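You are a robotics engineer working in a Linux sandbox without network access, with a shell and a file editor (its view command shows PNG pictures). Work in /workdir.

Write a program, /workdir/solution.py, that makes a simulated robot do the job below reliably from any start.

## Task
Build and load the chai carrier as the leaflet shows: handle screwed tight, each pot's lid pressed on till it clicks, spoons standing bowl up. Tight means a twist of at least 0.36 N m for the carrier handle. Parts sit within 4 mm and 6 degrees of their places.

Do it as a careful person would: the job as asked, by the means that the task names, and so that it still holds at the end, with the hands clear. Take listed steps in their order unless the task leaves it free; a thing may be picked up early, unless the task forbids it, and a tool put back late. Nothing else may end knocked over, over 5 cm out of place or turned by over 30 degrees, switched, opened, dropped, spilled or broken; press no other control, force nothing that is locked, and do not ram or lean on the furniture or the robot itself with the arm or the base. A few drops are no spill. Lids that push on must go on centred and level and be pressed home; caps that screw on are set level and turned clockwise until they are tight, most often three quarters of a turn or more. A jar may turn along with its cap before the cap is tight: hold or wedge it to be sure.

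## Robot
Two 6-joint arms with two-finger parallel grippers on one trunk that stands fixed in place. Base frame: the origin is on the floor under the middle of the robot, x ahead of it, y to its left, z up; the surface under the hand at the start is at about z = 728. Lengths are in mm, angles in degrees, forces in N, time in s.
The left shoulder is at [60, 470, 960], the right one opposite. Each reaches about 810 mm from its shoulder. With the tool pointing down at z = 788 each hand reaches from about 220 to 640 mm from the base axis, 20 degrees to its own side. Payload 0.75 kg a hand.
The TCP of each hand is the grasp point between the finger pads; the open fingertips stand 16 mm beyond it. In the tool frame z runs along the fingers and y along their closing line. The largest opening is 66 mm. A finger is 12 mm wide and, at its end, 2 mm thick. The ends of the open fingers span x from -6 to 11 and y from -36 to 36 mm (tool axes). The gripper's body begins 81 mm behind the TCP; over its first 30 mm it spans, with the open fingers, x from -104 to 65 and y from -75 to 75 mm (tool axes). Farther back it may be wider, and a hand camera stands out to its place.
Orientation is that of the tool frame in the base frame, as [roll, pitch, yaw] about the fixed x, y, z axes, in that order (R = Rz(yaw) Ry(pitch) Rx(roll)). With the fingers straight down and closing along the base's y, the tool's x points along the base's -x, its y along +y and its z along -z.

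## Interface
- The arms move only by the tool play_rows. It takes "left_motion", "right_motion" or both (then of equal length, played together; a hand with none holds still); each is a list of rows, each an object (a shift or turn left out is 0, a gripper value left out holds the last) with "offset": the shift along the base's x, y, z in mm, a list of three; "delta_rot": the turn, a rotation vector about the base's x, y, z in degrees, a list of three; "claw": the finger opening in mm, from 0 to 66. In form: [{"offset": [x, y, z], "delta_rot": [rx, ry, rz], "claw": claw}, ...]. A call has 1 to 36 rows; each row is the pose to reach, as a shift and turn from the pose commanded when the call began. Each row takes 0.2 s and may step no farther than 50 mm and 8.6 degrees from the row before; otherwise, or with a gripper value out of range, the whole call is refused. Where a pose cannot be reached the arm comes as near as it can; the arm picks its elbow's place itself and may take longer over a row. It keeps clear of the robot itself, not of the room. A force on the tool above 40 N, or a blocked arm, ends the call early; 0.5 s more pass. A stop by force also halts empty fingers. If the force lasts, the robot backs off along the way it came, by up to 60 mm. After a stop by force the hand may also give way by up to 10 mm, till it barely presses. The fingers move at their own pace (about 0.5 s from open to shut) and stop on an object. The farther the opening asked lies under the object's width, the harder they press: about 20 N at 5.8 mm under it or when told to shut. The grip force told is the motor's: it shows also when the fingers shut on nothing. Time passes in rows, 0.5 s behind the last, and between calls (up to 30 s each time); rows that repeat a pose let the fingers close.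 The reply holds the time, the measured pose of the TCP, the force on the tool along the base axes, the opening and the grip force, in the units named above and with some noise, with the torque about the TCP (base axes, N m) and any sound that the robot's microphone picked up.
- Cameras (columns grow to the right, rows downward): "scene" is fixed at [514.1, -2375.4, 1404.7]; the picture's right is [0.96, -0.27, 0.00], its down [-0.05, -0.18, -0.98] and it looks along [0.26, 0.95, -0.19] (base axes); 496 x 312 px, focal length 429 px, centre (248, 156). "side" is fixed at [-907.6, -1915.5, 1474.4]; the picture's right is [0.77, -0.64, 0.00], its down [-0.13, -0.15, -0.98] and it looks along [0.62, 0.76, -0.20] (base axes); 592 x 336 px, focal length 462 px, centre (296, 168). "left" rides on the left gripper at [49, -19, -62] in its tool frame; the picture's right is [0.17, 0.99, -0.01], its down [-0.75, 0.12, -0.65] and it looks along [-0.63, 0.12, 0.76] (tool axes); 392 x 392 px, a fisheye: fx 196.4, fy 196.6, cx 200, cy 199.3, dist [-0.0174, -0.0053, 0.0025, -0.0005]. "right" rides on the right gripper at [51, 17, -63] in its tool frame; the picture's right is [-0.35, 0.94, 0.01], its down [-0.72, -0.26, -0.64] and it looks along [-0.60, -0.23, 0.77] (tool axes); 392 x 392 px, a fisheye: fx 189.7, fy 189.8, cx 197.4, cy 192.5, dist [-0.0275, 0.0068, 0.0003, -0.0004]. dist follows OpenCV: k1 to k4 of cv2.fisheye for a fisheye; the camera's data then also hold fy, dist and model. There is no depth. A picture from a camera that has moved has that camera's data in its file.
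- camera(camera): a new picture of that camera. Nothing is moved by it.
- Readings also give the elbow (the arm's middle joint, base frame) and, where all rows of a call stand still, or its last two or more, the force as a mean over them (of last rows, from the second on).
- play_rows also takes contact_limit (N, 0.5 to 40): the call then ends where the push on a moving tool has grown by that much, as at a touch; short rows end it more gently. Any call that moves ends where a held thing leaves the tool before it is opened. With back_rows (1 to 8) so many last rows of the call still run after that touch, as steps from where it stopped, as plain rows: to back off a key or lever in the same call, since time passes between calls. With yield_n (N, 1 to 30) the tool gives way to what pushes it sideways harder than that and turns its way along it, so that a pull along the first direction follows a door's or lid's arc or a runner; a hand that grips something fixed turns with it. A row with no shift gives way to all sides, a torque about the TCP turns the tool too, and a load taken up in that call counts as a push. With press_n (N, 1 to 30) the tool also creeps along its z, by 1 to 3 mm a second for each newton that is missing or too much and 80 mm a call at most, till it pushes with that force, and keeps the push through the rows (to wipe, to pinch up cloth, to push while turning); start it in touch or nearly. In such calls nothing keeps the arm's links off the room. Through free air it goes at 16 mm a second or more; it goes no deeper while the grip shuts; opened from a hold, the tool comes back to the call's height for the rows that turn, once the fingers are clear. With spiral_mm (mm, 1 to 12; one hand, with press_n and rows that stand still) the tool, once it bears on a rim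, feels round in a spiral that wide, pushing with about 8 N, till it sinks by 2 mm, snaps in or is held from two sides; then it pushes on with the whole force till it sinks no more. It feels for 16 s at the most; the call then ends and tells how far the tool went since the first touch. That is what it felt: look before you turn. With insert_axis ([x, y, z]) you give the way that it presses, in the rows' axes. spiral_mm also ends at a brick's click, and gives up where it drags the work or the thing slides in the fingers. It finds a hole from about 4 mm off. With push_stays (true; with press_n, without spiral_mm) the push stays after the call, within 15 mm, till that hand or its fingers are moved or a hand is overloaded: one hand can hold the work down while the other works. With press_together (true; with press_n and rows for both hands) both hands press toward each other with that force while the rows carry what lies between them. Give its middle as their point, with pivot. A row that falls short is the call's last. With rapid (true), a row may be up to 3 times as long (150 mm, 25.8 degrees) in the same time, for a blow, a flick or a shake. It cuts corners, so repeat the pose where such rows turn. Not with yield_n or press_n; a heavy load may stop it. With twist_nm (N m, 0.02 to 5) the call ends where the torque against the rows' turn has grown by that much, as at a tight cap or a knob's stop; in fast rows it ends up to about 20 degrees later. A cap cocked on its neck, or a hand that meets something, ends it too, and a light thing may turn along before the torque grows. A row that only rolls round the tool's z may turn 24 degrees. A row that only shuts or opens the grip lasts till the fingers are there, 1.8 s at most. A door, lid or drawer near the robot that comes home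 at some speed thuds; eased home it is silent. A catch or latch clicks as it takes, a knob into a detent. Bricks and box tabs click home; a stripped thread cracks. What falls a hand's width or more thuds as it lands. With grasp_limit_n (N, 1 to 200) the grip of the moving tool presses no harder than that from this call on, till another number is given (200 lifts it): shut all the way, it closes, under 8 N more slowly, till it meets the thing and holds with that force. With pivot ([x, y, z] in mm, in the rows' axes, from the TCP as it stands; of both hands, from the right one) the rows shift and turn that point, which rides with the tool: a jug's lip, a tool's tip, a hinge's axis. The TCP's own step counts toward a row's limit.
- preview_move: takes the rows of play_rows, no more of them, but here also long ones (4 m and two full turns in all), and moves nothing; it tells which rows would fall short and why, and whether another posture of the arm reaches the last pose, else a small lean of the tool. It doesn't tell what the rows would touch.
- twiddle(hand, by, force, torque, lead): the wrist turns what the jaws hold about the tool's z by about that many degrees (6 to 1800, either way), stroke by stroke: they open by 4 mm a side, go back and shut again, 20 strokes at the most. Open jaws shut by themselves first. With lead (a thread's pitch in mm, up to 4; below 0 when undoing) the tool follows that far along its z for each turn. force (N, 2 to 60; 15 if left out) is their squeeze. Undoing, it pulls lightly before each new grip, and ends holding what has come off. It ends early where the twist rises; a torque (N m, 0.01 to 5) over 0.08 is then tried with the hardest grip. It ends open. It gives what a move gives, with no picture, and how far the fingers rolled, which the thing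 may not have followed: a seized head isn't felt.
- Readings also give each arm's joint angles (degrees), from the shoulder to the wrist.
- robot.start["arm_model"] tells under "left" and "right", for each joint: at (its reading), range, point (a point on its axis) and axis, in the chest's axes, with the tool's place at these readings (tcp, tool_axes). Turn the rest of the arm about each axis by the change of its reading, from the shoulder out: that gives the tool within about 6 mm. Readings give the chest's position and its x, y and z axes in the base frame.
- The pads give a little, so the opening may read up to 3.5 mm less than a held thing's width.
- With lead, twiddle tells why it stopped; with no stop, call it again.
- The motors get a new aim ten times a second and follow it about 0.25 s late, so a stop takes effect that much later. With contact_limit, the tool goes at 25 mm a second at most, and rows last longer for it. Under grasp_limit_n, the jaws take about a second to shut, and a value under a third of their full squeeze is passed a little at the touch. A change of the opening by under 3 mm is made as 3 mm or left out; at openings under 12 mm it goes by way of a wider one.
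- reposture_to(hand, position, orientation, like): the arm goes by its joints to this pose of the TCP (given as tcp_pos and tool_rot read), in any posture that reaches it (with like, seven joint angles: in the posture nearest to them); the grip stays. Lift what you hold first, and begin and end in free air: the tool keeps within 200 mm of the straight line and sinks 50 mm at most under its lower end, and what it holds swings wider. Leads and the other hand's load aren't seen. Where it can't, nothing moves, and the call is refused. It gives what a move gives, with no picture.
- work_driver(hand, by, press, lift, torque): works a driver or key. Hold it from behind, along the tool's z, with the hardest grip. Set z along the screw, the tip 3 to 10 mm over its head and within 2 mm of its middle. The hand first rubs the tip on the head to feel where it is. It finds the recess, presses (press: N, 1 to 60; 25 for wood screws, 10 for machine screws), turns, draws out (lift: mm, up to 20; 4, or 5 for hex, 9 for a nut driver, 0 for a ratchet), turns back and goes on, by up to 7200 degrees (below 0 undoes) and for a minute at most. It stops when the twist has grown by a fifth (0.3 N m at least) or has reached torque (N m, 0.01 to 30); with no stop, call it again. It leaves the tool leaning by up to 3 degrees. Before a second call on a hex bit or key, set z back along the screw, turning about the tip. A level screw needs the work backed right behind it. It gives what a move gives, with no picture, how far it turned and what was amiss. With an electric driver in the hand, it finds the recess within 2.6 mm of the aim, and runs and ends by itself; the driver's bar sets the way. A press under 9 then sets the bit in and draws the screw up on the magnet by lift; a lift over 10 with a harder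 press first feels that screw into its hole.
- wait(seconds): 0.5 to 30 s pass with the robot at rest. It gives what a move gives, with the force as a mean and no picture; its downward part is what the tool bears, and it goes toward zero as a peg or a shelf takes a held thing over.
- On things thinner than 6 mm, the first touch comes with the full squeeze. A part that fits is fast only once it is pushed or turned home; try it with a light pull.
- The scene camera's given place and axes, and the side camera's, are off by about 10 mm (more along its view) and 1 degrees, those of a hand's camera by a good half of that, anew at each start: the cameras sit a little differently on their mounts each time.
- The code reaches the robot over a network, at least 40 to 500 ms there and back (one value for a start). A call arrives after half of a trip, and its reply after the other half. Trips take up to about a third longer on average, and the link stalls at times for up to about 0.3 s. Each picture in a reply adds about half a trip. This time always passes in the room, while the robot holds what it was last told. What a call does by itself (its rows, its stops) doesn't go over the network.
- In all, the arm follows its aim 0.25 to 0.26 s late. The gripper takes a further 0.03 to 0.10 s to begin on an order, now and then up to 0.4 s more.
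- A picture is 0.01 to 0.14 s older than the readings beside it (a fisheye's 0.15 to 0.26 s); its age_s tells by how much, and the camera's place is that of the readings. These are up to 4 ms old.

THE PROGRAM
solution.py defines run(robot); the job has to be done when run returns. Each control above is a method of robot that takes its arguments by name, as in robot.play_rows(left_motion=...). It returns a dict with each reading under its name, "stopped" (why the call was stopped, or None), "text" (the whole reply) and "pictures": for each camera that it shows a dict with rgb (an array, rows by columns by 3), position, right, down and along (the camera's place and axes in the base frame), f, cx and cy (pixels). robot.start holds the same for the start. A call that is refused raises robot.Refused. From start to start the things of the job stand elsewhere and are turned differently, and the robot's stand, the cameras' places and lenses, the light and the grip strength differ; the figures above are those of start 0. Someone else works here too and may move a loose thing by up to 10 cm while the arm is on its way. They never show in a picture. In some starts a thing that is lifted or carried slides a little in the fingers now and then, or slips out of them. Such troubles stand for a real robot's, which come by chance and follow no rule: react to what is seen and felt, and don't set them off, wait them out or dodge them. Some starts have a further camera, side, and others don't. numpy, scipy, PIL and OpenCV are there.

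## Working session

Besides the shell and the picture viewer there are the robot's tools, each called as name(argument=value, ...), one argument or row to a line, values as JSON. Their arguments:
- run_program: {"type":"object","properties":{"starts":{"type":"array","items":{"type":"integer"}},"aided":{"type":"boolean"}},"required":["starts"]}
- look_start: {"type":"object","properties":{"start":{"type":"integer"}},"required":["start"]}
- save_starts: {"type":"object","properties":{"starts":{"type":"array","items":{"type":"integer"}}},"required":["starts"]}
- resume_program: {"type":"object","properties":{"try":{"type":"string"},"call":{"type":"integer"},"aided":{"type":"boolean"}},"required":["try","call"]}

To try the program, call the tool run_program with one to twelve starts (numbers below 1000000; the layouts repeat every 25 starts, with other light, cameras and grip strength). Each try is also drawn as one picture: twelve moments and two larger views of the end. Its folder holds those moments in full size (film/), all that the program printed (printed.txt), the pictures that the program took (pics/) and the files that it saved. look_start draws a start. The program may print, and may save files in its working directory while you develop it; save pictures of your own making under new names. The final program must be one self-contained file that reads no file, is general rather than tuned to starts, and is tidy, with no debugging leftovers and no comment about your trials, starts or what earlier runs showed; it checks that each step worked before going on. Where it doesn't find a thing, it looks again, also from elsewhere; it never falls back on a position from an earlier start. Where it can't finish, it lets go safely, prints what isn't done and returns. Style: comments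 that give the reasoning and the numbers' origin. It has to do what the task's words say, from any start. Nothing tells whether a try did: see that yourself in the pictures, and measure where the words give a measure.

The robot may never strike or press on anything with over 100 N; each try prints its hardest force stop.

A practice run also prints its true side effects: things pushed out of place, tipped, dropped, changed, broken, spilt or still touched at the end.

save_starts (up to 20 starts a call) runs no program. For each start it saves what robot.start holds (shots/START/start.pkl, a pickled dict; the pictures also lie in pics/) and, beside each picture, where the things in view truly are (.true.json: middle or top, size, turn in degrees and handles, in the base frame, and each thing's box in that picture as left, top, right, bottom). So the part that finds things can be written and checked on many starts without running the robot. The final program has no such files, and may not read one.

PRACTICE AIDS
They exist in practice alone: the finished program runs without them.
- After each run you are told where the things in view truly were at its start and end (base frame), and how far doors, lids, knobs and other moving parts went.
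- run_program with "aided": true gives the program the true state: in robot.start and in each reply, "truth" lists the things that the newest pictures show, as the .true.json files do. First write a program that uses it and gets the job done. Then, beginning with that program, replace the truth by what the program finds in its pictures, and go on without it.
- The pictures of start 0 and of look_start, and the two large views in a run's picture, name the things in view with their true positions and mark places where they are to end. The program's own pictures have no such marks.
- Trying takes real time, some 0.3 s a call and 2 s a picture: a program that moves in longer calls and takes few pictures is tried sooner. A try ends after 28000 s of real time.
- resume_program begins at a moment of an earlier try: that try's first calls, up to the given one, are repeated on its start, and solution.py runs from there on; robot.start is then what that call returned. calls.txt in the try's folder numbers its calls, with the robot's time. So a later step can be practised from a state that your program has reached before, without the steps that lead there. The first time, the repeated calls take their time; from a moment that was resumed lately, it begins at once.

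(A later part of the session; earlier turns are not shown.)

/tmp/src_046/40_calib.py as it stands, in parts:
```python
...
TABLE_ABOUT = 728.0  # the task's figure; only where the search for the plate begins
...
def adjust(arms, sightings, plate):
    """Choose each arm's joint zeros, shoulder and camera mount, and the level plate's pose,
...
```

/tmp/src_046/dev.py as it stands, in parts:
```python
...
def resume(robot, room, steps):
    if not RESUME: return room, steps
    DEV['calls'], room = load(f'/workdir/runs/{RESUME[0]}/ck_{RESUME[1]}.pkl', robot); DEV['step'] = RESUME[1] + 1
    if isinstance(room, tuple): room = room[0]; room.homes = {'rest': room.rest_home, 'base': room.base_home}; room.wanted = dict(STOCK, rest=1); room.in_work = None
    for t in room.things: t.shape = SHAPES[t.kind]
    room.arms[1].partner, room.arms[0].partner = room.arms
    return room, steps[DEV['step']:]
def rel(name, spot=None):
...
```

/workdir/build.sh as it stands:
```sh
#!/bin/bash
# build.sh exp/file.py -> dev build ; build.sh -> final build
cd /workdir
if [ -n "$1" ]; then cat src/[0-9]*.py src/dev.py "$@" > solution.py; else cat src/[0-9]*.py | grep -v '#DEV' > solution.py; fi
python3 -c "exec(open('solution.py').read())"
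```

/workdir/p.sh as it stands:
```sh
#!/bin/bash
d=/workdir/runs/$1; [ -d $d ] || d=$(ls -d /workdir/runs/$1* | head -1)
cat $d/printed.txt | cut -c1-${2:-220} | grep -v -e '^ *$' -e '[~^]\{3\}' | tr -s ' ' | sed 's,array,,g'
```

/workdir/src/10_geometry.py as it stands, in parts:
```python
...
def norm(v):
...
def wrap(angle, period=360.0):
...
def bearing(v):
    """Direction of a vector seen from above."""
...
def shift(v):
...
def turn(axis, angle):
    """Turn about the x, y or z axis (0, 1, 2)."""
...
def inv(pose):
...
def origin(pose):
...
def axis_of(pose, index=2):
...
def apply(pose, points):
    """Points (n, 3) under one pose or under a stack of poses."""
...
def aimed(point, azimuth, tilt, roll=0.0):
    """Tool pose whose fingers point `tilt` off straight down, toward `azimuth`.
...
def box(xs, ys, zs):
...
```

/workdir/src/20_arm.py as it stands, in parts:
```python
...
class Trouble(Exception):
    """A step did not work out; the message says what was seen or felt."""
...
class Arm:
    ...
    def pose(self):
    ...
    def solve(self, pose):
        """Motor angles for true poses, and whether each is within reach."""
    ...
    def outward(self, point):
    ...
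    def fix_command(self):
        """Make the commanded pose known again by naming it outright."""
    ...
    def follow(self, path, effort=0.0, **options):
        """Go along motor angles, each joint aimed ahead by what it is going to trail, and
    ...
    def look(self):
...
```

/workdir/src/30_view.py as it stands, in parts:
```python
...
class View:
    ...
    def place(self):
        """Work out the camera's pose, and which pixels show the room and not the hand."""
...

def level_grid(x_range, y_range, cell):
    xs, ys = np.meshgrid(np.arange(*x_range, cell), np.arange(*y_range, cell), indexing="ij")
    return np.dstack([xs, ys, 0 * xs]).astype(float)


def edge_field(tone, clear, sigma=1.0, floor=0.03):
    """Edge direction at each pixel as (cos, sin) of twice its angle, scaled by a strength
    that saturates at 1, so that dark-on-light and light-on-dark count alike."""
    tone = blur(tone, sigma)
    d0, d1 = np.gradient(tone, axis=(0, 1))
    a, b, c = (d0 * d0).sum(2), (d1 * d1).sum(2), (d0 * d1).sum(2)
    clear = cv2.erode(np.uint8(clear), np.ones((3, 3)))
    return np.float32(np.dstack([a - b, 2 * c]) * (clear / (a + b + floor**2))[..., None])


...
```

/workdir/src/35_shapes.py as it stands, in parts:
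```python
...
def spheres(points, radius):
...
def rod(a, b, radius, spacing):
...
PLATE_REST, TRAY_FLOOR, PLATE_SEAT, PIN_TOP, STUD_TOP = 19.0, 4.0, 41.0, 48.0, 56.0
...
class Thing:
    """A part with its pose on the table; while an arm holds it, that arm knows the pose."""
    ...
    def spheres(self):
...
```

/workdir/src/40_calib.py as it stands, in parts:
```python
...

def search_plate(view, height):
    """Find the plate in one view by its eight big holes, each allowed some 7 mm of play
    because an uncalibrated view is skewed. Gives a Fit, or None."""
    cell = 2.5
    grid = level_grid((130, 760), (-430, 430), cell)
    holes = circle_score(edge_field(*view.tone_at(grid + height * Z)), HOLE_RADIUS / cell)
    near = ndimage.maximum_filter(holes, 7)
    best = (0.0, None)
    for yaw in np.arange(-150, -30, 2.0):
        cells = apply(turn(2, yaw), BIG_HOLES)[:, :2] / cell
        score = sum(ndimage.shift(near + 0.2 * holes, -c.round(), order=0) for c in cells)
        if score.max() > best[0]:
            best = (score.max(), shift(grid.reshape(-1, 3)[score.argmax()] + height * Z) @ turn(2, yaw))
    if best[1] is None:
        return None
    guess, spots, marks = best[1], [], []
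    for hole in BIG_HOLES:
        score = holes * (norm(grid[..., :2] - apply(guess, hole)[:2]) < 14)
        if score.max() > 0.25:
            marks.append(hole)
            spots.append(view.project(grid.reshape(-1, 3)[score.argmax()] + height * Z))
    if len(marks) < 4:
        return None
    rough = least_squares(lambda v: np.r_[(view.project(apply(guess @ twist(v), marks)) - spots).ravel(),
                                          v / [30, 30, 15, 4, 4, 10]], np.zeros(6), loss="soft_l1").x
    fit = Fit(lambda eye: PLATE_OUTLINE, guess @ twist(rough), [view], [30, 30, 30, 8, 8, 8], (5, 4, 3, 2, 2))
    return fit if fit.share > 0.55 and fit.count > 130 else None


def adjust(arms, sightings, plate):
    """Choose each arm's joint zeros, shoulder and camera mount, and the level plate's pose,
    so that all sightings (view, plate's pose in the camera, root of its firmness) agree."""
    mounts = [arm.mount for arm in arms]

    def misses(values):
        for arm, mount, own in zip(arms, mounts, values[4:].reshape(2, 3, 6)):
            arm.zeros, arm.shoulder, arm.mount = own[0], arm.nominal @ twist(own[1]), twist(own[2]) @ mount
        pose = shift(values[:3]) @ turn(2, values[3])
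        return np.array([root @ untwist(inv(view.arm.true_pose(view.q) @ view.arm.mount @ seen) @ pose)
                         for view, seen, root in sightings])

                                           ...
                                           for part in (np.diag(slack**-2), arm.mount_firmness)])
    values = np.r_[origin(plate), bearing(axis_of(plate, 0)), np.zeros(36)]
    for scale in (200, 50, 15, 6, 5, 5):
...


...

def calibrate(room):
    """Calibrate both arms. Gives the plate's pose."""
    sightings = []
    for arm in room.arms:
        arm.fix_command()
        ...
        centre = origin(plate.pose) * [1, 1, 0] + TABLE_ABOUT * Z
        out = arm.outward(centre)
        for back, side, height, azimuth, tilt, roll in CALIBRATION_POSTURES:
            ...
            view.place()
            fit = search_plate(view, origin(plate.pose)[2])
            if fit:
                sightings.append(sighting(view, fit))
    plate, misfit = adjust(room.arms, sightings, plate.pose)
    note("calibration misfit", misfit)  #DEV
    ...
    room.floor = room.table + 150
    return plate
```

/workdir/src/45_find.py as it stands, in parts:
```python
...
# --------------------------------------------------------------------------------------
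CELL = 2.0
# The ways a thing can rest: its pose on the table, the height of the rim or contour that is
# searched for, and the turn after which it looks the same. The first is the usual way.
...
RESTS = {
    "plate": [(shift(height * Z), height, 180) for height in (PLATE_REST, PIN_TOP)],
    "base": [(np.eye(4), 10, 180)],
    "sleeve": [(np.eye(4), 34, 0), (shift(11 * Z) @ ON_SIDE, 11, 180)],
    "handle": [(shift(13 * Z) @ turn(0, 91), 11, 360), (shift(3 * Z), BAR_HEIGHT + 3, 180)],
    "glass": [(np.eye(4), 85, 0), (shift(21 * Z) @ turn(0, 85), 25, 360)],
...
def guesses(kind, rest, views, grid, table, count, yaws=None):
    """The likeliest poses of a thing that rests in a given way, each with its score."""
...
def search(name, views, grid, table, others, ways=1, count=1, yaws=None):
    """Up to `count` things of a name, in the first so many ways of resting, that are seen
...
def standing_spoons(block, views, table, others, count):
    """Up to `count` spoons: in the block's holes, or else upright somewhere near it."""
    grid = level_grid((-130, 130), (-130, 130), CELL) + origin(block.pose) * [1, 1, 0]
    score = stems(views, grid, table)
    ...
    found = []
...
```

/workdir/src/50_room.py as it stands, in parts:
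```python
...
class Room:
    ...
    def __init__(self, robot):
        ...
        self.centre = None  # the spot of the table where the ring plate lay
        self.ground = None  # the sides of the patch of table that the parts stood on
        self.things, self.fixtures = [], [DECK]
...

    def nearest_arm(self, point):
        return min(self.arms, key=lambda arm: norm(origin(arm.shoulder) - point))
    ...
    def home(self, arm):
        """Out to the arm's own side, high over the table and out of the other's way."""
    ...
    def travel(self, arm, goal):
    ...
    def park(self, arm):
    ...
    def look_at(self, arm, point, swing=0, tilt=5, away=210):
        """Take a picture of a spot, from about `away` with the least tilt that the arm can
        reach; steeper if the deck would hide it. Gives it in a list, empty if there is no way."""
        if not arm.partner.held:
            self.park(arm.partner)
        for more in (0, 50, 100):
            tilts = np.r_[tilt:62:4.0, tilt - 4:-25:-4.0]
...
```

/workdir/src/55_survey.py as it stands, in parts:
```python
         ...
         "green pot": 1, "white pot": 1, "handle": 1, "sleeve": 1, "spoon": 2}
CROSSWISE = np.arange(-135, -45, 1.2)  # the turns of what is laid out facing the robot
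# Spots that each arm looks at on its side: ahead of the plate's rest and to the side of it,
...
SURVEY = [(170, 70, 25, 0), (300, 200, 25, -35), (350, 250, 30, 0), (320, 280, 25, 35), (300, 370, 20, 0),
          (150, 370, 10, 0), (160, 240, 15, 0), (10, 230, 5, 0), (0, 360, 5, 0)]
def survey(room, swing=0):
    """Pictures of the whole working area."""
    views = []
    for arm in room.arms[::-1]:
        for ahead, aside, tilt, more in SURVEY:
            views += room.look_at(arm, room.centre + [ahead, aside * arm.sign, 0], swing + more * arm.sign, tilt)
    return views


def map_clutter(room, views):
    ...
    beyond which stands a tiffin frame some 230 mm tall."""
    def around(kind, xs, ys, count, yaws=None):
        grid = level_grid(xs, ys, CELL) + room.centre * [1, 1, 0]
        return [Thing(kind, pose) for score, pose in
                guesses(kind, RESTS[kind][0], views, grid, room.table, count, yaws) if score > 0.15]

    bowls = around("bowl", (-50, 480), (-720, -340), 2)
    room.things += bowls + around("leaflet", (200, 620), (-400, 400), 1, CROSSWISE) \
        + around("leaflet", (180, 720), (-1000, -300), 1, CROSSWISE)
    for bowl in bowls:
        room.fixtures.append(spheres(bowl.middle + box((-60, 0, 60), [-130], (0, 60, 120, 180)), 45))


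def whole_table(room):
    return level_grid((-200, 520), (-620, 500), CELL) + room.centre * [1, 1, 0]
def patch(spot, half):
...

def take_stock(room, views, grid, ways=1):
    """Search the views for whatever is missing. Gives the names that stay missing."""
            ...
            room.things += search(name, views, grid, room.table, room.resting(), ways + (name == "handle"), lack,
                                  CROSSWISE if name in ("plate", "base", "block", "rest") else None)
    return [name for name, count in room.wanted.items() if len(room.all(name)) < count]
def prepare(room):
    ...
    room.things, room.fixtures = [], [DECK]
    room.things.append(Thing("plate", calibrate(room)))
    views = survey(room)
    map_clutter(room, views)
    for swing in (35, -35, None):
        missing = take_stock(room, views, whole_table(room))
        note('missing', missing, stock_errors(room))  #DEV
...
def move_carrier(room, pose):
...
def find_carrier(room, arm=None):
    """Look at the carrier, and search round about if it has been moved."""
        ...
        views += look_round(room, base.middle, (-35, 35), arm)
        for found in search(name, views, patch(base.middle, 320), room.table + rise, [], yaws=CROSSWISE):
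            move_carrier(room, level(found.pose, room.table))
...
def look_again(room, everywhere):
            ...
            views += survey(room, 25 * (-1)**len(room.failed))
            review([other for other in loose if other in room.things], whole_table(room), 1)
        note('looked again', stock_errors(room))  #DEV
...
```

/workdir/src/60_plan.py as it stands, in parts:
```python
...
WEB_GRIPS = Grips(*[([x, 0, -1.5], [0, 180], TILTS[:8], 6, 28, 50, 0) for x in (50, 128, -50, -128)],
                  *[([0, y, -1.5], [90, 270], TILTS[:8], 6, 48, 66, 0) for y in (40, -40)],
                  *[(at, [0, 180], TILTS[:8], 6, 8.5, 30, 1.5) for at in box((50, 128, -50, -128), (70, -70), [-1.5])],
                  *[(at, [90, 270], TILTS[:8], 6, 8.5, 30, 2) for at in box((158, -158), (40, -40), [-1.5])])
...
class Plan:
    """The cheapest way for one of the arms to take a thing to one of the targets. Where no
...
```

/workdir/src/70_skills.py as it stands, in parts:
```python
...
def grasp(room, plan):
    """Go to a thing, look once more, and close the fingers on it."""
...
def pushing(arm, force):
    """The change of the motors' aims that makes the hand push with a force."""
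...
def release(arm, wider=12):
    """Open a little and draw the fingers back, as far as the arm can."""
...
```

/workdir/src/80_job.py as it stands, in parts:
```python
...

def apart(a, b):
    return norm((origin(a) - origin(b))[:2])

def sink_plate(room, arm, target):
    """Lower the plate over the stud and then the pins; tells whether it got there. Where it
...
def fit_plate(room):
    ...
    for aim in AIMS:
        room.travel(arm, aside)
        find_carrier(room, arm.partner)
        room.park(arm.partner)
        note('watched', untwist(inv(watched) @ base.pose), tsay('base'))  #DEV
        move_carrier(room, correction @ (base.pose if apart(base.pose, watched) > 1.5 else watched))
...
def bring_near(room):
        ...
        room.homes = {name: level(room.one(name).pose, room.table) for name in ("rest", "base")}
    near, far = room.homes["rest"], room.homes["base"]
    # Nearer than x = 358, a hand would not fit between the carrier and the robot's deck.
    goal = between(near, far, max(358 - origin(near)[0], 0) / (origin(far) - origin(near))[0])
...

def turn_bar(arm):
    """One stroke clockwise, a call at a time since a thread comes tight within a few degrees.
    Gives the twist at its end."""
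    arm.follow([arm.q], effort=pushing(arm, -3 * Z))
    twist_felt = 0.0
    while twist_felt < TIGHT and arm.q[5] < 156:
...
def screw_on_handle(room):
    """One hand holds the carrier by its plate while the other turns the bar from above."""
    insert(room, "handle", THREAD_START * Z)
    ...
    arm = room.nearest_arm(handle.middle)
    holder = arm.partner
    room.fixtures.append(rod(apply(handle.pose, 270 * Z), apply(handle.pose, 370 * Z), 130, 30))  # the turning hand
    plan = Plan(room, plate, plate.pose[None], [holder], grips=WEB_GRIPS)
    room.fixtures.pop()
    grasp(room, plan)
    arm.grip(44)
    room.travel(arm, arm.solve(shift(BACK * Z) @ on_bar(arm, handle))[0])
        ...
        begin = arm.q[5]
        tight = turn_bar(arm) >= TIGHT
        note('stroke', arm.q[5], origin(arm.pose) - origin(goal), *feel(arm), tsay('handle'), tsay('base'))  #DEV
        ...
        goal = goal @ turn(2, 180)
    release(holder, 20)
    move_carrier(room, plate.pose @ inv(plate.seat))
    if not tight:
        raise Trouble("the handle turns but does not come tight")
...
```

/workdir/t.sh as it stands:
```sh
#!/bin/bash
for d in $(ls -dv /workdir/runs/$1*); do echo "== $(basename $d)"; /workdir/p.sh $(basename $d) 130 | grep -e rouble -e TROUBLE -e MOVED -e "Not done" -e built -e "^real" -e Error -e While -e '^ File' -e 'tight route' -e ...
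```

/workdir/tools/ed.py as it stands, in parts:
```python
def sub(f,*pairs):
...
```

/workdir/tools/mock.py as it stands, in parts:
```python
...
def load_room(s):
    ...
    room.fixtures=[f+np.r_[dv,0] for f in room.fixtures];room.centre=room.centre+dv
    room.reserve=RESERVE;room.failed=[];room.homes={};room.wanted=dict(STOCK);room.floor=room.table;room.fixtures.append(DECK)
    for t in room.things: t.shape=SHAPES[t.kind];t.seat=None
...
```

```bash
cd /workdir/tools && cp -r ../src ../src_bak_052 && cat > e.py <<'EOF'
from ed import *
sub('30_view.py', '''def edge_field(''', '''def patch(spot, half, cell=CELL):
    return level_grid((-half, half), (-half, half), cell) + spot * [1, 1, 0]


def edge_field(''',
'''

def level_grid(x_range, y_range, cell):''', '''CELL = 2.0  # the step of the level grids on which things are searched for


def level_grid(x_range, y_range, cell=CELL):''')
sub('45_find.py', 'CELL = 2.0\n', '',
'''level_grid((-130, 130), (-130, 130), CELL) + origin(block.pose) * [1, 1, 0]''', '''patch(origin(block.pose), 130)''')
sub('40_calib.py',
'''def search_plate(view, height):
    """Find the plate in one view by its eight big holes, each allowed some 7 mm of play
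    because an uncalibrated view is skewed. Gives a Fit, or None."""
    cell = 2.5
    grid = level_grid((130, 760), (-430, 430), cell)
''', '''def search_plate(view, near):
    """Find the plate in one view by its eight big holes, each allowed some 7 mm of play
    because an uncalibrated view is skewed. Gives a Fit, or None."""
    cell, height = 2.5, near[2]
    grid = patch(near, 380, cell)
''',
'np.arange(-150, -30, 2.0)', 'np.arange(-170, -10, 2.0)',
'values[4:].reshape(2, 3, 6)', 'values[4:].reshape(-1, 3, 6)',
'np.zeros(36)', 'np.zeros(18 * len(arms))',
('def calibrate(room):', '        out = arm.outward(centre)'),
'''def spot_plate(room, arm):
    """An arm's first sight of the plate, as the view and the Fit: mostly it lies between the
    arms, else before one of them."""
    for x, y in ((330, 120), (350, 40), (280, 220), (300, 600)):
        room.travel(arm, arm.solve(aimed([x, y * arm.sign, TABLE_ABOUT + 290], -50 * arm.sign, 15, -30 * arm.sign))[0])
        view = arm.look()
        fit = search_plate(view, np.array([450, (y - 120) * arm.sign, TABLE_ABOUT + PLATE_REST]))
        if fit:
            return view, fit
    return None, None


def calibrate(room):
    """Calibrate the arms; one that stands too far off to help stays parked. Gives the plate's pose."""
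    def too_far(arm):
        return plate and apart(plate.pose, arm.nominal) > 810  # the task's figure for the reach

    sightings, plate = [], None
    for arm in room.arms:
        arm.fix_command()
    for arm in room.arms:
        room.travel(arm.partner, room.home(arm.partner))
        first, fit = (None, None) if too_far(arm) else spot_plate(room, arm)
        plate = fit or plate
        if not fit or too_far(arm):
            continue
        own, centre = [first], origin(plate.pose) * [1, 1, 0] + TABLE_ABOUT * Z
''',
'search_plate(view, origin(plate.pose)[2])', 'search_plate(view, origin(plate.pose))',
'''    plate, misfit = adjust(''', '''    if not sightings:
        raise Trouble("the ring plate is nowhere to be seen")
    room.arms = [arm for arm in room.arms if not too_far(arm)]
    plate, misfit = adjust(''')
sub('50_room.py',
'''        self.ground = None''', '''        self.facing = 0.0  # the way from there to the back of the table
        self.ground = None''',
'''    def nearest_arm(''', '''    def on_table(self, ahead, aside):
        """Spots so far from the centre toward the back of the table, and so far to its left."""
        return apply(shift(self.centre) @ turn(2, self.facing), box(ahead, aside, [0]))

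    def nearest_arm(''',
'''        if not arm.partner.held:
            self.park(arm.partner)
        for more''', '''        if arm not in self.arms:
            return []
        if not arm.partner.held:
            self.park(arm.partner)
        for more''')
sub('55_survey.py',
'''# the turns of what is laid out facing the robot''', '''# the turns of what is laid out along the table''',
'''    for arm in room.arms[::-1]:
        for ahead, aside, tilt, more in SURVEY:
            views += room.look_at(arm, room.centre + [ahead, aside * arm.sign, 0], swing + more * arm.sign, tilt)
    return views
''', '''    for arm, sign in ((room.arms[-1], -1), (room.arms[0], 1)):
        for ahead, aside, tilt, more in SURVEY:
            views += room.look_at(arm, room.on_table([ahead], [aside * sign])[0], swing + more * sign, tilt)
    return views


def region(room, ahead=(-200, 520), aside=(-620, 500)):
    """A grid that covers a part of the table, or all of it."""
    corners = room.on_table(ahead, aside)
    return level_grid(*np.c_[corners.min(0), corners.max(0)][:2])
''',
'''    def around(kind, xs, ys, count, yaws=None):
        grid = level_grid(xs, ys, CELL) + room.centre * [1, 1, 0]
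        return [Thing(kind, pose) for score, pose in
                guesses(kind, RESTS[kind][0], views, grid, room.table, count, yaws) if score > 0.15]
''', '''    def around(kind, ahead, aside, count, yaws=None):
        return [Thing(kind, pose) for score, pose in
                guesses(kind, RESTS[kind][0], views, region(room, ahead, aside), room.table, count, yaws) if score > 0.15]
''',
'''(-400, 400), 1, CROSSWISE)''', '''(-400, 400), 1, room.facing + CROSSWISE)''',
'''(-1000, -300), 1, CROSSWISE)''', '''(-1000, -300), 1, room.facing + CROSSWISE)''',
'''    for bowl in bowls:
        room.fixtures.append(spheres(bowl.middle + box((-60, 0, 60), [-130], (0, 60, 120, 180)), 45))
''', '''    beyond = apply(turn(2, room.facing), box((-60, 0, 60), [-130], (0, 60, 120, 180)))
    room.fixtures += [spheres(bowl.middle + beyond, 45) for bowl in bowls]
''',
('def whole_table(room):', 'def take_stock('), '',
'''                                  CROSSWISE if name''', '''                                  room.facing + CROSSWISE if name''',
'''    room.things.append(Thing("plate", calibrate(room)))
    views = survey(room)
''', '''    plate, views = calibrate(room)
    room.things.append(Thing("plate", plate))
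    lengthwise = room.things + search("base", views, patch(room.centre, 400), room.table, room.things)
    room.facing = np.mean([wrap(bearing(axis_of(thing.pose, 1)), 180) for thing in lengthwise])
    views = survey(room)
''',
'take_stock(room, views, whole_table(room))', 'take_stock(room, views, region(room))',
'whole_table(room), 1)', 'region(room), 1)',
'yaws=CROSSWISE)', 'yaws=room.facing + CROSSWISE)')
sub('40_calib.py', '''    return plate

''', '''    for view, *_ in sightings:
        view.place()
    return plate, [view for view, *_ in sightings]

''', '''Gives the plate's pose."""''', '''Gives the plate's
    pose and the views of it."""''')
sub('80_job.py', ('def apart(a, b):', 'def sink_plate('), '',
'''        room.travel(arm, aside)
        find_carrier(room, arm.partner)
''', '''        room.travel(arm, aside)
        move_carrier(room, inv(correction) @ base.pose)
        find_carrier(room, arm.partner)
''',
'''    near, far = room.homes["rest"], room.homes["base"]
''', '''    if len(room.arms) == 1:  # then it stands right before that arm
        return
    near, far = room.homes["rest"], room.homes["base"]
''',
'''def turn_bar(arm):
    """One stroke clockwise, a call at a time since a thread comes tight within a few degrees.
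    Gives the twist at its end."""
    arm.follow([arm.q], effort=pushing(arm, -3 * Z))
''', '''def turn_bar(arm, push):
    """One stroke clockwise, a call at a time since a thread comes tight within a few degrees.
    Gives the twist at its end."""
    arm.follow([arm.q], effort=pushing(arm, -push * Z))
''',
'''    """One hand holds the carrier by its plate while the other turns the bar from above."""''',
'''    """One hand holds the carrier by its plate while the other turns the bar from above. A hand
    that works alone presses the carrier onto the table instead: 12 N hold it against some 1 N m."""''',
'''    holder = arm.partner
    room.fixtures.append(rod(apply(handle.pose, 270 * Z), apply(handle.pose, 370 * Z), 130, 30))  # the turning hand
    plan = Plan(room, plate, plate.pose[None], [holder], grips=WEB_GRIPS)
    room.fixtures.pop()
    grasp(room, plan)
''', '''    holders = [other for other in room.arms if other is not arm]
    if holders:
        room.fixtures.append(rod(apply(handle.pose, 270 * Z), apply(handle.pose, 370 * Z), 130, 30))  # the turning hand
        plan = Plan(room, plate, plate.pose[None], holders, grips=WEB_GRIPS)
        room.fixtures.pop()
        grasp(room, plan)
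''',
'turn_bar(arm) >=', 'turn_bar(arm, 3 if holders else 12) >=',
'''    release(holder, 20)
    move_carrier(room, plate.pose @ inv(plate.seat))
''', '''    if holders:
        release(holders[0], 20)
        move_carrier(room, plate.pose @ inv(plate.seat))
    else:
        find_carrier(room)
''')
EOF
python3 e.py; grep -n "^def " ../src/10_geometry.py; sed -n '/^def wrap/,/^def /p;/^def between/,/^def /p' ../src/10_geometry.py
```

```text
28:def norm(v):
32:def unit(v):
36:def wrap(angle, period=360.0):
40:def bearing(v):
45:def heading(angle):
51:def shift(v):
58:def turn(axis, angle):
69:def twist(v):
76:def untwist(pose):
80:def inv(pose):
84:def origin(pose):
88:def axis_of(pose, index=2):
92:def lean(pose):
97:def apply(pose, points):
103:def frame(point, z_axis, x_hint):
112:def between(a, b, part):
116:def aimed(point, azimuth, tilt, roll=0.0):
122:def slopes_of(function, values, step=0.01):
129:def combos(*ranges):
134:def box(xs, ys, zs):
def wrap(angle, period=360.0):
    return (angle + period / 2) % period - period / 2


def bearing(v):
def between(a, b, part):
    return a @ twist(untwist(inv(a) @ b) * part)


def aimed(point, azimuth, tilt, roll=0.0):
```

```bash
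cd /workdir/tools && cat > e.py <<'EOF'
from ed import *
sub('10_geometry.py', 'def axis_of(', '''def apart(a, b):
    """The level distance between two poses."""
    return norm((origin(a) - origin(b))[:2])


def axis_of(''')
sub('dev.py', "    room.arms[1].partner, room.arms[0].partner = room.arms\n", "    if len(room.arms) > 1: room.arms[1].partner, room.arms[0].partner = room.arms\n    room.facing = getattr(room, 'facing', 0.)\n")
EOF
python3 e.py; sed -i 's/room.reserve=RESERVE;room.failed=\[\];room.homes/room.facing=0.;room.reserve=RESERVE;room.failed=[];room.homes/' mock.py; sed -n '60,219p' ../src/20_arm.py
```

```text
        start = robot.start
        self.nominal = shift(np.add(start["arm_model"][side]["point"][1], start["chest position"]))
        # What calibration corrects: the shoulder's place, the joints' zeros, the camera.
        self.shoulder, self.zeros = self.nominal, np.zeros(6)
        self.heard = ""  # the sounds during this arm's moves
        self.read(start)
        self.told_mount = inv(self.reading) @ told_pose(start["pictures"][side])
        self.mount, self.mount_firmness = self.told_mount, None
        self.extra_trail = np.zeros((2, 6))
        self.guess_command()
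        self.lens_radius = self.grey = None
        self.held = self.in_hand = self.held_width = None  # the thing in the fingers, its pose and width there
        self.taken_from = self.taken_at = None  # its pose and the hand's when it was taken

    def read(self, reply):
        self.reply = reply
        self.heard += reply.get("heard") or ""
        self.reading = shift(reply[self.side + "_tcp_pos"])
        self.reading[:3, :3] = Rotation.from_euler(
            "xyz", reply[self.side + "_tool_rot"], degrees=True).as_matrix()
        self.width = reply[self.side + "_gripper_width"]
        # The told joint angles come in tenths of a degree, a millimetre at the hand.
        self.q = backward(self.nominal, self.reading)[0]

    def true_pose(self, q):
        return forward(self.shoulder, q + self.zeros)

    @property
    def pose(self):
        return self.true_pose(self.q)

    def solve(self, pose):
        """Motor angles for true poses, and whether each is within reach."""
        q, far = backward(self.shoulder, pose)
        q = q - self.zeros
        return q, (far < WRIST_REACH) & np.all((q > JOINT_LOW) & (q < JOINT_HIGH), -1)

    def outward(self, point):
        return bearing(point - origin(self.shoulder))

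    def play(self, commands, claw=None, **options):
        """Send commanded poses as rows. Tells why the robot stopped early, if it did."""
        poses = [self.command]
        for pose in commands:  # split what exceeds a row's 50 mm or 8.6 degrees
            last, step = poses[-1], untwist(inv(poses[-1]) @ pose)
            parts = int(max(norm(step[:3]) / 48, norm(step[3:]) / 8.2)) + 1
            poses += [between(last, pose, (i + 1) / parts) for i in range(parts)]
        for first in range(1, len(poses), 20):  # 20 rows turn less than half a turn
            chunk, rows = poses[first:first + 20], []
            for pose in chunk:
                rows.append({"offset": (origin(pose) - origin(self.command)).tolist(),
                             "delta_rot": untwist(pose @ inv(self.command))[3:].tolist()})
                if claw is not None:
                    rows[-1]["claw"] = float(np.clip(claw, 0, WIDE_OPEN))
            self.read(self.robot.play_rows(**{self.side + "_motion": rows}, **options))
            self.command = chunk[-1]
            short = [text for key, text in self.reply.items() if "out of reach" in key]
            for arm in (self, self.partner) if self.reply["stopped"] or short else ():
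                arm.guess_command()
            if self.held and self.width < 0.55 * self.held_width:
                raise Trouble(f"the {self.let_go().name} has slipped out of the fingers")
            if self.reply["stopped"] or short:
                return self.reply["stopped"] or short[0]
        return None

    def let_go(self):
        """Count the held thing as standing on its own from now on."""
        thing, self.held = self.held, None
        thing.pose = self.pose @ self.in_hand
        return thing

    def guess_command(self):
        """Rows count from the commanded pose, which is not told. At the start and after a
        stop of either arm it lies about where the arm stands, less its sag."""
        self.command = forward(self.nominal, self.q - trails(self.q).mean(0))
        self.command_known = False
        self.sense = np.zeros(6)  # the way each joint moved last
        self.effort = 0.0

    def fix_command(self):
        """Make the commanded pose known again by naming it outright."""
        if self.command_known:
            return
        angles = Rotation.from_matrix(self.command[:3, :3]).as_euler("xyz", degrees=True)
        try:
            self.read(self.robot.reposture_to(
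                hand=self.side, position=origin(self.command).tolist(), orientation=angles.tolist(),
                like=list(self.reply[self.side + "_joint angles"])))
        except self.robot.Refused:
            return
        self.command_known = not self.reply["stopped"]

    def aim(self):
        return backward(self.nominal, self.command)[0]

    def follow(self, path, effort=0.0, **options):
        """Go along motor angles, each joint aimed ahead by what it is going to trail, and
        by `effort` more. A joint that need not move keeps its aim; nor is it turned back
        through its whole friction for a trifle."""
        self.fix_command()
        at, aim, aims = self.q.copy(), self.aim() - self.effort, []
        for q in path:
            moves = np.abs(q - at + 0.03 * self.sense) > 0.07
            self.sense[moves] = np.sign(q - at)[moves]
            at[moves] = q[moves]
            aim = np.where(moves, at - np.choose(self.sense > 0, trails(q) + self.extra_trail), aim)
            aims.append(aim + effort)
        self.effort = effort
        # One more row at the end: the arm follows a quarter of a second late.
        return self.play(forward(self.nominal, aims + aims[-1:]), **options)

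    def straight(self, goal, start=None, step=25.0):
        """Motor angles along a straight line to a pose, or None where that leaves the reach."""
        path = [self.q if start is None else start]
        begin = self.true_pose(path[0])
        way = untwist(inv(begin) @ goal)
        count = int(max(norm(way[:3]) / step, norm(way[3:]) / min(step / 2, 6))) + 1
        for i in range(count):
            q, ok = self.solve(begin @ twist(way * (i + 1) / count))
            if not ok or np.abs(q - path[-1]).max() > 30:
                return None
            path.append(q)
        return path[1:]

    def move(self, goal, step=25.0, **options):
        """Straight to a pose, `step` mm to a row."""
        path = self.straight(goal, step=step)
        if path is None:
            raise Trouble(f"the {self.side} arm cannot reach {origin(goal).round()}")
        return self.follow(path, **options)

    def settle(self, goal, within=0.7, tries=5):
        """In free air: repeat a move till the readings say that the hand is there. The
        motors' aims come in steps, so each try lands anew within about 0.6 mm."""
        wanted = self.solve(goal)[0]
        for _ in range(tries):
            miss, asked = origin(self.pose) - origin(goal), wanted - self.q
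            if norm(miss[:2]) < within and abs(miss[2]) < within + 1:
                break
            self.move(goal, step=12.0)
            # Friction differs from place to place: allow for most of what was missed here.
            learnt = 0.5 * np.clip(self.q - wanted, -0.4, 0.4) * np.array([asked < -0.1, asked > 0.1])
            self.extra_trail = np.clip(self.extra_trail + learnt, -0.7, 0.7)

    def grip(self, opening, **options):
        self.play([self.command] * 2, claw=opening, **options)
        return self.width

    def strength(self):
        """How hard the empty fingers can squeeze."""
        opening = self.width
        self.grip(0, grasp_limit_n=200)
        force = self.reply[self.side + "_grip_force"]
        self.grip(opening)
        return force

    def look(self):
        return View(self, self.robot.camera(camera=self.side)["pictures"][self.side])
```

```bash
cd /workdir && sed -i 's/self.mount, self.mount_firmness = self.told_mount, None/self.mount, self.mount_firmness = self.told_mount, np.eye(6)/' src/20_arm.py && cat exp/full.py && head -30 exp/e11.py && ./build.sh exp/full.py && python3 -m pyflakes solution.py 2>&1 | head
```

```text
RESUME=('028_start1',15)
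def _run(robot):
    room,_=resume(robot,None,[])
    h=room.one('handle');h.seat=h.seat@turn(2,4.7);h.pose=h.pose@turn(2,4.7)
    spot=np.array([0,58,6.]);seats=shift(spot)@ANY_TURN
    thing=choose(room,'spoon',room.one('base').pose@seats)
    arm,seat=fetch(room,thing,seats)
    goal=hover(room,arm,seat)
    room.dev=(seat,goal);DEV['step']=50;checkpoint(room)
    rim=shift(35*Z)@goal;hole=origin(rim@arm.in_hand)
    tip=lambda:origin(arm.pose@arm.in_hand)-hole
    print(arm.q,axis_of(rim,0),axis_of(rim,1),axis_of(rim))
    rng=np.random.default_rng(0)
    for i in range(36):
        aim=np.r_[rng.normal(0,1.0,2),0]
        arm.move(shift(aim+4*Z)@rim);a=tip()
        arm.move(shift(aim-5*Z)@rim,step=4);b=tip();c=b
        if b[2]<-3:
            arm.move(shift([*b[:2],b[2]-6])@rim,step=4);c=tip()
        sp=[t for t in true('spoon') if norm(t['centre']-origin(arm.pose))<80][0]
        note(i,a,b,round(c[2],1),feel(arm)[0][2],arm.width,sp['tilt'],sp['foot_top_z'][0],'IN' if sp['foot_top_z'][0]<768 else '')
        if c[2]<-5: arm.move(shift([*b[:2],5])@rim,step=5)
python3.13: No module named pyflakes
```

run_program(
  starts=[252,377,227,822],
  aided=true,
)

```text
start 252: the program ran to its end; ended at 1268 s after 701 calls; force stops 0; side effects: none; picture: runs/058_start252/film.png
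truly, at the start (base frame, mm): carrier base middle [597.0, -484.0, 761.0], turned -135.0 degrees; spacer sleeve middle [465.0, -707.0, 750.0], turned -160.0 degrees; ring plate middle [460.0, -338.0, 751.0], turned -123.0 degrees; cutting glass middle [597.0, -146.0, 776.0], turned -25.0 degrees; cutting glass middle [707.0, -90.0, 776.0], turned 173.0 degrees; cutting glass middle [523.0, -738.0, 776.0], turned -135.0 degrees; cutting glass middle [522.0, -108.0, 776.0], turned 157.0 degrees; cutting glass middle [776.0, -258.0, 776.0], turned 84.0 degrees; cutting glass middle [586.0, -61.0, 776.0], turned -9.0 degrees; white sugar pot middle [653.0, -234.0, 768.0], turned 72.0 degrees; green fennel pot middle [372.0, -654.0, 768.0], turned 69.0 degrees; stirring spoon middle [293.0, -566.0, 799.0], turned -128.0 degrees; stirring spoon middle [266.0, -601.0, 799.0], turned -137.0 degrees; carrier handle middle [277.0, -527.0, 748.0], turned -102.0 degrees; white pot lid middle [322.0, -724.0, 747.0], turned 117.0 degrees; green pot lid middle [452.0, -787.0, 747.0], turned 146.0 degrees
truly, at the end (base frame, mm): carrier base middle [594.0, -483.0, 761.0], turned -135.0 degrees; spacer sleeve middle [595.0, -483.0, 755.0], turned -145.0 degrees; ring plate middle [594.0, -483.0, 773.0], turned 44.0 degrees; cutting glass middle [658.0, -478.0, 781.0], turned 174.0 degrees; cutting glass middle [658.0, -365.0, 781.0], turned 97.0 degrees; cutting glass middle [586.0, -547.0, 781.0], turned -171.0 degrees; cutting glass middle [530.0, -489.0, 781.0], turned 142.0 degrees; cutting glass middle [714.0, -421.0, 781.0], turned 9.0 degrees; cutting glass middle [602.0, -420.0, 781.0], turned -81.0 degrees; white sugar pot middle [531.0, -601.0, 773.0], turned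 92.0 degrees; green fennel pot middle [475.0, -544.0, 773.0], turned 13.0 degrees; stirring spoon middle [551.0, -441.0, 798.0], turned -35.0 degrees; stirring spoon middle [637.0, -527.0, 798.0], turned -110.0 degrees; carrier handle middle [594.0, -483.0, 846.0], turned 121.0 degrees; white pot lid middle [531.0, -601.0, 813.0], turned 143.0 degrees; green pot lid middle [475.0, -544.0, 813.0], turned 171.0 degrees

start 377: the program ran to its end; ended at 355 s after 162 calls; force stops 0; side effects: none; picture: runs/058_start377/film.png
truly, at the start (base frame, mm): carrier base middle [525.0, 489.0, 762.0], turned -90.0 degrees; spacer sleeve middle [588.0, 238.0, 751.0], turned -115.0 degrees; ring plate middle [324.0, 495.0, 752.0], turned -78.0 degrees; cutting glass middle [284.0, 728.0, 777.0], turned 20.0 degrees; cutting glass middle [324.0, 845.0, 777.0], turned -142.0 degrees; cutting glass middle [652.0, 257.0, 777.0], turned -90.0 degrees; cutting glass middle [205.0, 701.0, 777.0], turned -158.0 degrees; cutting glass middle [490.0, 776.0, 777.0], turned 129.0 degrees; cutting glass middle [217.0, 780.0, 777.0], turned 36.0 degrees; white sugar pot middle [387.0, 706.0, 769.0], turned 117.0 degrees; green fennel pot middle [485.0, 210.0, 769.0], turned 114.0 degrees; stirring spoon middle [368.0, 216.0, 800.0], turned -83.0 degrees; stirring spoon middle [373.0, 172.0, 800.0], turned -92.0 degrees; carrier handle middle [328.0, 233.0, 749.0], turned -57.0 degrees; white pot lid middle [500.0, 125.0, 748.0], turned 162.0 degrees; green pot lid middle [636.0, 173.0, 748.0], turned -169.0 degrees
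truly, at the end (base frame, mm): carrier base middle [525.0, 489.0, 762.0], turned -90.0 degrees; spacer sleeve middle [588.0, 238.0, 751.0], turned -115.0 degrees; ring plate middle [324.0, 495.0, 752.0], turned -78.0 degrees; cutting glass middle [284.0, 728.0, 777.0], turned 20.0 degrees; cutting glass middle [324.0, 845.0, 777.0], turned -142.0 degrees; cutting glass middle [652.0, 257.0, 777.0], turned -90.0 degrees; cutting glass middle [205.0, 701.0, 777.0], turned -158.0 degrees; cutting glass middle [490.0, 776.0, 777.0], turned 129.0 degrees; cutting glass middle [217.0, 780.0, 777.0], turned 36.0 degrees; white sugar pot middle [387.0, 706.0, 769.0], turned 117.0 degrees; green fennel pot middle [485.0, 210.0, 769.0], turned 114.0 degrees; stirring spoon middle [368.0, 216.0, 800.0], turned -83.0 degrees; stirring spoon middle [373.0, 172.0, 800.0], turned -92.0 degrees; carrier handle middle [328.0, 233.0, 749.0], turned -57.0 degrees; white pot lid middle [500.0, 125.0, 748.0], turned 162.0 degrees; green pot lid middle [636.0, 173.0, 748.0], turned -169.0 degrees

start 227: the program ran to its end; ended at 1475 s after 856 calls; force stops 0; side effects: none; picture: runs/058_start227/film.png
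truly, at the start (base frame, mm): carrier base middle [531.0, -21.0, 745.0], turned -90.0 degrees; spacer sleeve middle [595.0, -271.0, 734.0], turned -115.0 degrees; ring plate middle [331.0, -15.0, 734.0], turned -78.0 degrees; cutting glass middle [290.0, 218.0, 759.0], turned 20.0 degrees; cutting glass middle [330.0, 335.0, 759.0], turned -142.0 degrees; cutting glass middle [658.0, -253.0, 759.0], turned -90.0 degrees; cutting glass middle [211.0, 192.0, 759.0], turned -158.0 degrees; cutting glass middle [496.0, 266.0, 759.0], turned 129.0 degrees; cutting glass middle [223.0, 271.0, 759.0], turned 36.0 degrees; white sugar pot middle [393.0, 196.0, 752.0], turned 117.0 degrees; green fennel pot middle [491.0, -300.0, 752.0], turned 114.0 degrees; stirring spoon middle [374.0, -294.0, 783.0], turned -83.0 degrees; stirring spoon middle [380.0, -337.0, 783.0], turned -92.0 degrees; carrier handle middle [334.0, -277.0, 732.0], turned -57.0 degrees; white pot lid middle [506.0, -385.0, 730.0], turned 162.0 degrees; green pot lid middle [642.0, -337.0, 730.0], turned -169.0 degrees
truly, at the end (base frame, mm): carrier base middle [539.0, -26.0, 745.0], turned -94.0 degrees; ring plate middle [539.0, -26.0, 757.0], turned 87.0 degrees; cutting glass middle [580.0, 22.0, 764.0], turned 136.0 degrees; cutting glass middle [502.0, 27.0, 764.0], turned 84.0 degrees; cutting glass middle [575.0, -78.0, 764.0], turned 6.0 degrees; cutting glass middle [506.0, 103.0, 764.0], turned -22.0 degrees; cutting glass middle [495.0, -75.0, 764.0], turned 65.0 degrees; cutting glass middle [587.0, 101.0, 764.0], turned 50.0 degrees; white sugar pot middle [570.0, -156.0, 757.0], turned 16.0 degrees; green fennel pot middle [490.0, -151.0, 757.0], turned 140.0 degrees; stirring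 spoon middle [483.0, -26.0, 782.0], turned 159.0 degrees; stirring spoon middle [595.0, -27.0, 782.0], turned -70.0 degrees; carrier handle middle [539.0, -26.0, 829.0], turned -155.0 degrees; white pot lid middle [570.0, -156.0, 796.0], turned -171.0 degrees; green pot lid middle [490.0, -151.0, 796.0], turned -128.0 degrees; spoon block middle [373.0, -285.0, 735.0], turned -83.0 degrees

start 822: the program ran to its end; ended at 1470 s after 847 calls; force stops 0; side effects: none; picture: runs/058_start822/film.png
truly, at the start (base frame, mm): carrier base middle [605.0, 31.0, 759.0], turned -89.0 degrees; spacer sleeve middle [493.0, -366.0, 748.0], turned -130.0 degrees; ring plate middle [427.0, 13.0, 749.0], turned 94.0 degrees; cutting glass middle [328.0, 251.0, 774.0], turned -71.0 degrees; cutting glass middle [344.0, 334.0, 774.0], turned -171.0 degrees; cutting glass middle [447.0, 256.0, 774.0], turned -25.0 degrees; cutting glass middle [568.0, 303.0, 774.0], turned -177.0 degrees; cutting glass middle [663.0, 299.0, 774.0], turned 29.0 degrees; cutting glass middle [560.0, -208.0, 774.0], turned -107.0 degrees; white sugar pot middle [457.0, 347.0, 766.0], turned -79.0 degrees; green fennel pot middle [403.0, -401.0, 766.0], turned 117.0 degrees; stirring spoon middle [315.0, -298.0, 797.0], turned -27.0 degrees; stirring spoon middle [312.0, -344.0, 797.0], turned -139.0 degrees; carrier handle middle [432.0, -282.0, 743.0], turned -25.0 degrees; white pot lid middle [711.0, -302.0, 745.0], turned 7.0 degrees; green pot lid middle [607.0, -336.0, 745.0], turned -89.0 degrees
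truly, at the end (base frame, mm): carrier base middle [596.0, 40.0, 759.0], turned -90.0 degrees; ring plate middle [596.0, 41.0, 771.0], turned 91.0 degrees; cutting glass middle [635.0, 92.0, 779.0], turned 0.0 degrees; cutting glass middle [635.0, 169.0, 779.0], turned 159.0 degrees; cutting glass middle [556.0, -10.0, 779.0], turned -74.0 degrees; cutting glass middle [554.0, 89.0, 779.0], turned 124.0 degrees; cutting glass middle [552.0, 169.0, 779.0], turned 0.0 degrees; cutting glass middle [635.0, -8.0, 779.0], turned -102.0 degrees; white sugar pot middle [636.0, -86.0, 771.0], turned 166.0 degrees; green fennel pot middle [556.0, -88.0, 771.0], turned -97.0 degrees; stirring spoon middle [650.0, 44.0, 796.0], turned 114.0 degrees; stirring spoon middle [540.0, 37.0, 796.0], turned -141.0 degrees; carrier handle middle [596.0, 40.0, 844.0], turned 76.0 degrees; white pot lid middle [636.0, -86.0, 811.0], turned 107.0 degrees; green pot lid middle [556.0, -88.0, 811.0], turned -62.0 degrees; spoon block middle [317.0, -291.0, 749.0], turned -96.0 degrees
```

```bash
cd /workdir && ./t.sh 058 12; ./p.sh 058_start377 200 | head -12;  ./p.sh 058_start252 170 | grep -E "twist|stroke|misfit|missing" | tail -14
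```

```text
== 058_start227
[638/106] robot says {'stopped': 'stopped in row 5 (right hand): the held thing left the tool; the commanded pose is now the me
Trouble with the white pot in its hole: the white pot has slipped out of the fingers.
[638/106] TROUBLE Trouble at insert>fetch>pick>move>_devfollow>follow>play
The carrier is built and loaded.
real 1655 MB 699 cpu 134
== 058_start252
[447/68] !!MOVED cutting glass [586.0, -61.0, 776.0] [547.0, -136.0, 776.0] 0 hands [623, 100]
Trouble with glass 4 in its hole: the glass is not where it should be.
[448/69] TROUBLE Trouble at insert>fetch>pick>grasp>look_closely
The carrier is built and loaded.
real 1260 MB 680 cpu 114
== 058_start377
[28/8] robot says {'left hand out of reach, approached as far as the arm can': "row 2 (row 2: the arm would meet the robot's bo
Trouble with the parts found: the left arm was stopped on its way: row 2 (row 2: the arm would meet the robot's body; short by 2.0
[28/8] TROUBLE Trouble at prepare>calibrate>travel
[60/16] robot says {'left hand out of reach, approached as far as the arm can': "row 2 (row 2: the arm would meet the robot's b
Trouble with the parts found: the left arm was stopped on its way: row 2 (row 2: the arm would meet the robot's body; short by 3.0
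[60/16] TROUBLE Trouble at prepare>calibrate>travel
[92/24] robot says {'left hand out of reach, approached as far as the arm can': "row 2 (row 2: the arm would meet the robot's b
Trouble with the parts found: the left arm was stopped on its way: row 2 (row 2: the arm would meet the robot's body; short by 2.0
[92/24] TROUBLE Trouble at prepare>calibrate>travel
[124/32] robot says {'left hand out of reach, approached as far as the arm can': "row 2 (row 2: the arm would meet the robot's 
Trouble with the parts found: the left arm was stopped on its way: row 2 (row 2: the arm would meet the robot's body; short by 2.0
[124/32] TROUBLE Trouble at prepare>calibrate>travel
== 058_start822
[472/82] !!MOVED cutting glass [328.0, 251.0, 774.0] [327.0, 221.0, 774.0] 0 hands [77, 678]
Trouble with glass 3 in its hole: the glass is not where it should be.
[473/83] TROUBLE Trouble at insert>fetch>pick>grasp>look_closely
The carrier is built and loaded.
real 1617 MB 492 cpu 117
[28/8] robot says {'left hand out of reach, approached as far as the arm can': "row 2 (row 2: the arm would meet the robot's body; short by 2.0 mm and 5.0 degrees)"}
Trouble with the parts found: the left arm was stopped on its way: row 2 (row 2: the arm would meet the robot's body; short by 2.0 mm and 5.0 degrees).
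[28/8] TROUBLE Trouble at prepare>calibrate>travel
[60/16] robot says {'left hand out of reach, approached as far as the arm can': "row 2 (row 2: the arm would meet the robot's body; short by 3.0 mm and 7.0 degrees)"}
Trouble with the parts found: the left arm was stopped on its way: row 2 (row 2: the arm would meet the robot's body; short by 3.0 mm and 7.0 degrees).
[60/16] TROUBLE Trouble at prepare>calibrate>travel
[92/24] robot says {'left hand out of reach, approached as far as the arm can': "row 2 (row 2: the arm would meet the robot's body; short by 2.0 mm and 7.0 degrees)"}
Trouble with the parts found: the left arm was stopped on its way: row 2 (row 2: the arm would meet the robot's body; short by 2.0 mm and 7.0 degrees).
[92/24] TROUBLE Trouble at prepare>calibrate>travel
[124/32] robot says {'left hand out of reach, approached as far as the arm can': "row 2 (row 2: the arm would meet the robot's body; short by 2.0 mm and 7.0 degrees)"}
Trouble with the parts found: the left arm was stopped on its way: row 2 (row 2: the arm would meet the robot's body; short by 2.0 mm and 7.0 degrees).
[124/32] TROUBLE Trouble at prepare>calibrate>travel
[66/30] missing [] [('glass', ([ 769.4, -250.3, 773.9]), 10), ('glass', ([ 589.2, -139.4, 774.1]), 10), ('glass', ([577.7, -54.5, 774.4]), 11)]
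[203/55] stroke 159.19 [-2. -0.5 -1.4] [-15. 1.2 -7.3] [ -9. -50. -6.] 17.5 30.9 [([594.0, -484.0, 850.0], 20.0, 0)] [([594.0, -484.0, 761.0], -135.0, 0)]
[223/55] stroke 159.96 [ -2.8 -0.6 -15.6] [ 5.5 -1.1 1.7] [-10. 34. -5.] 14.3 31.2 [([596.0, -484.0, 850.0], -160.0, 0)] [([596.0, -484.0, 761.0], -135.0, 0)]
[243/55] stroke 160.11 [-1.5 -0.2 -7.7] [20.3 -0.1 8.6] [ 5. 35. -9.] 16.4 30.9 [([595.0, -483.0, 849.0], 20.0, 0)] [([595.0, -483.0, 761.0], -135.0, 0)]
[263/55] stroke 160.2 [-2.1 0. -9. ] [ 0.1 -1.4 3.9] [ 4. -32. -9.] 16.4 30.7 [([595.0, -483.0, 848.0], -160.0, 0)] [([595.0, -483.0, 761.0], -135.0, 0)]
[284/55] stroke 159.38 [-2.2 -0. -8.1] [ 4.9 -0.3 7. ] [-4. 26. -6.] 16.4 30.7 [([595.0, -483.0, 848.0], 21.0, 0)] [([595.0, -483.0, 761.0], -135.0, 0)]
[304/55] stroke 159.47 [-1.5 0.3 -7.5] [-9. 0.5 -0.1] [-18. -13. -9.] 16.4 30.9 [([595.0, -483.0, 847.0], -159.0, 0)] [([595.0, -483.0, 761.0], -135.0, 0)]
[324/55] stroke 159.74 [-2.4 0.3 -7.8] [-22.8 0.7 -6.8] [ -3. -37. -10.] 16.4 30.8 [([595.0, -483.0, 846.0], 21.0, 0)] [([595.0, -483.0, 761.0], -135.0, 0)]
[344/55] stroke 159.48 [-2. -0.1 -7.8] [-3.9 1.6 4.5] [-14. -26. -9.] 16.4 31.3 [([595.0, -483.0, 846.0], -159.0, 0)] [([595.0, -483.0, 761.0], -135.0, 0)]
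[354/55] twist 27.42 [10. -1.5 19.4] [ 2. -7. 20.] 16.4 30.8 [([594.0, -483.0, 846.0], 153.0, 0)] [([594.0, -483.0, 761.0], -135.0, 0)]
[355/55] twist 29.75 [-8.9 -0.4 13.1] [ 5. -27. 19.] 16.4 31.3 [([594.0, -483.0, 846.0], 151.0, 0)] [([594.0, -483.0, 761.0], -135.0, 0)]
[357/55] twist 60.18 [ 0.6 -0.9 13.6] [ 18. -27. 54.] 16.1 30.8 [([594.0, -483.0, 846.0], 123.0, 0)] [([594.0, -483.0, 761.0], -135.0, 0)]
[358/55] twist 62.53 [-7.9 -0.4 11.4] [ 17. -25. 70.] 16.1 30.8 [([594.0, -483.0, 846.0], 121.0, 0)] [([594.0, -483.0, 761.0], -135.0, 0)]
[359/55] stroke 61.83 [ -2. -0.1 -11.2] [ 4.1 -0.3 0.4] [ 8. -9. 17.] 15.7 30.8 [([594.0, -483.0, 846.0], 121.0, 0)] [([594.0, -483.0, 761.0], -135.0, 0)]
```

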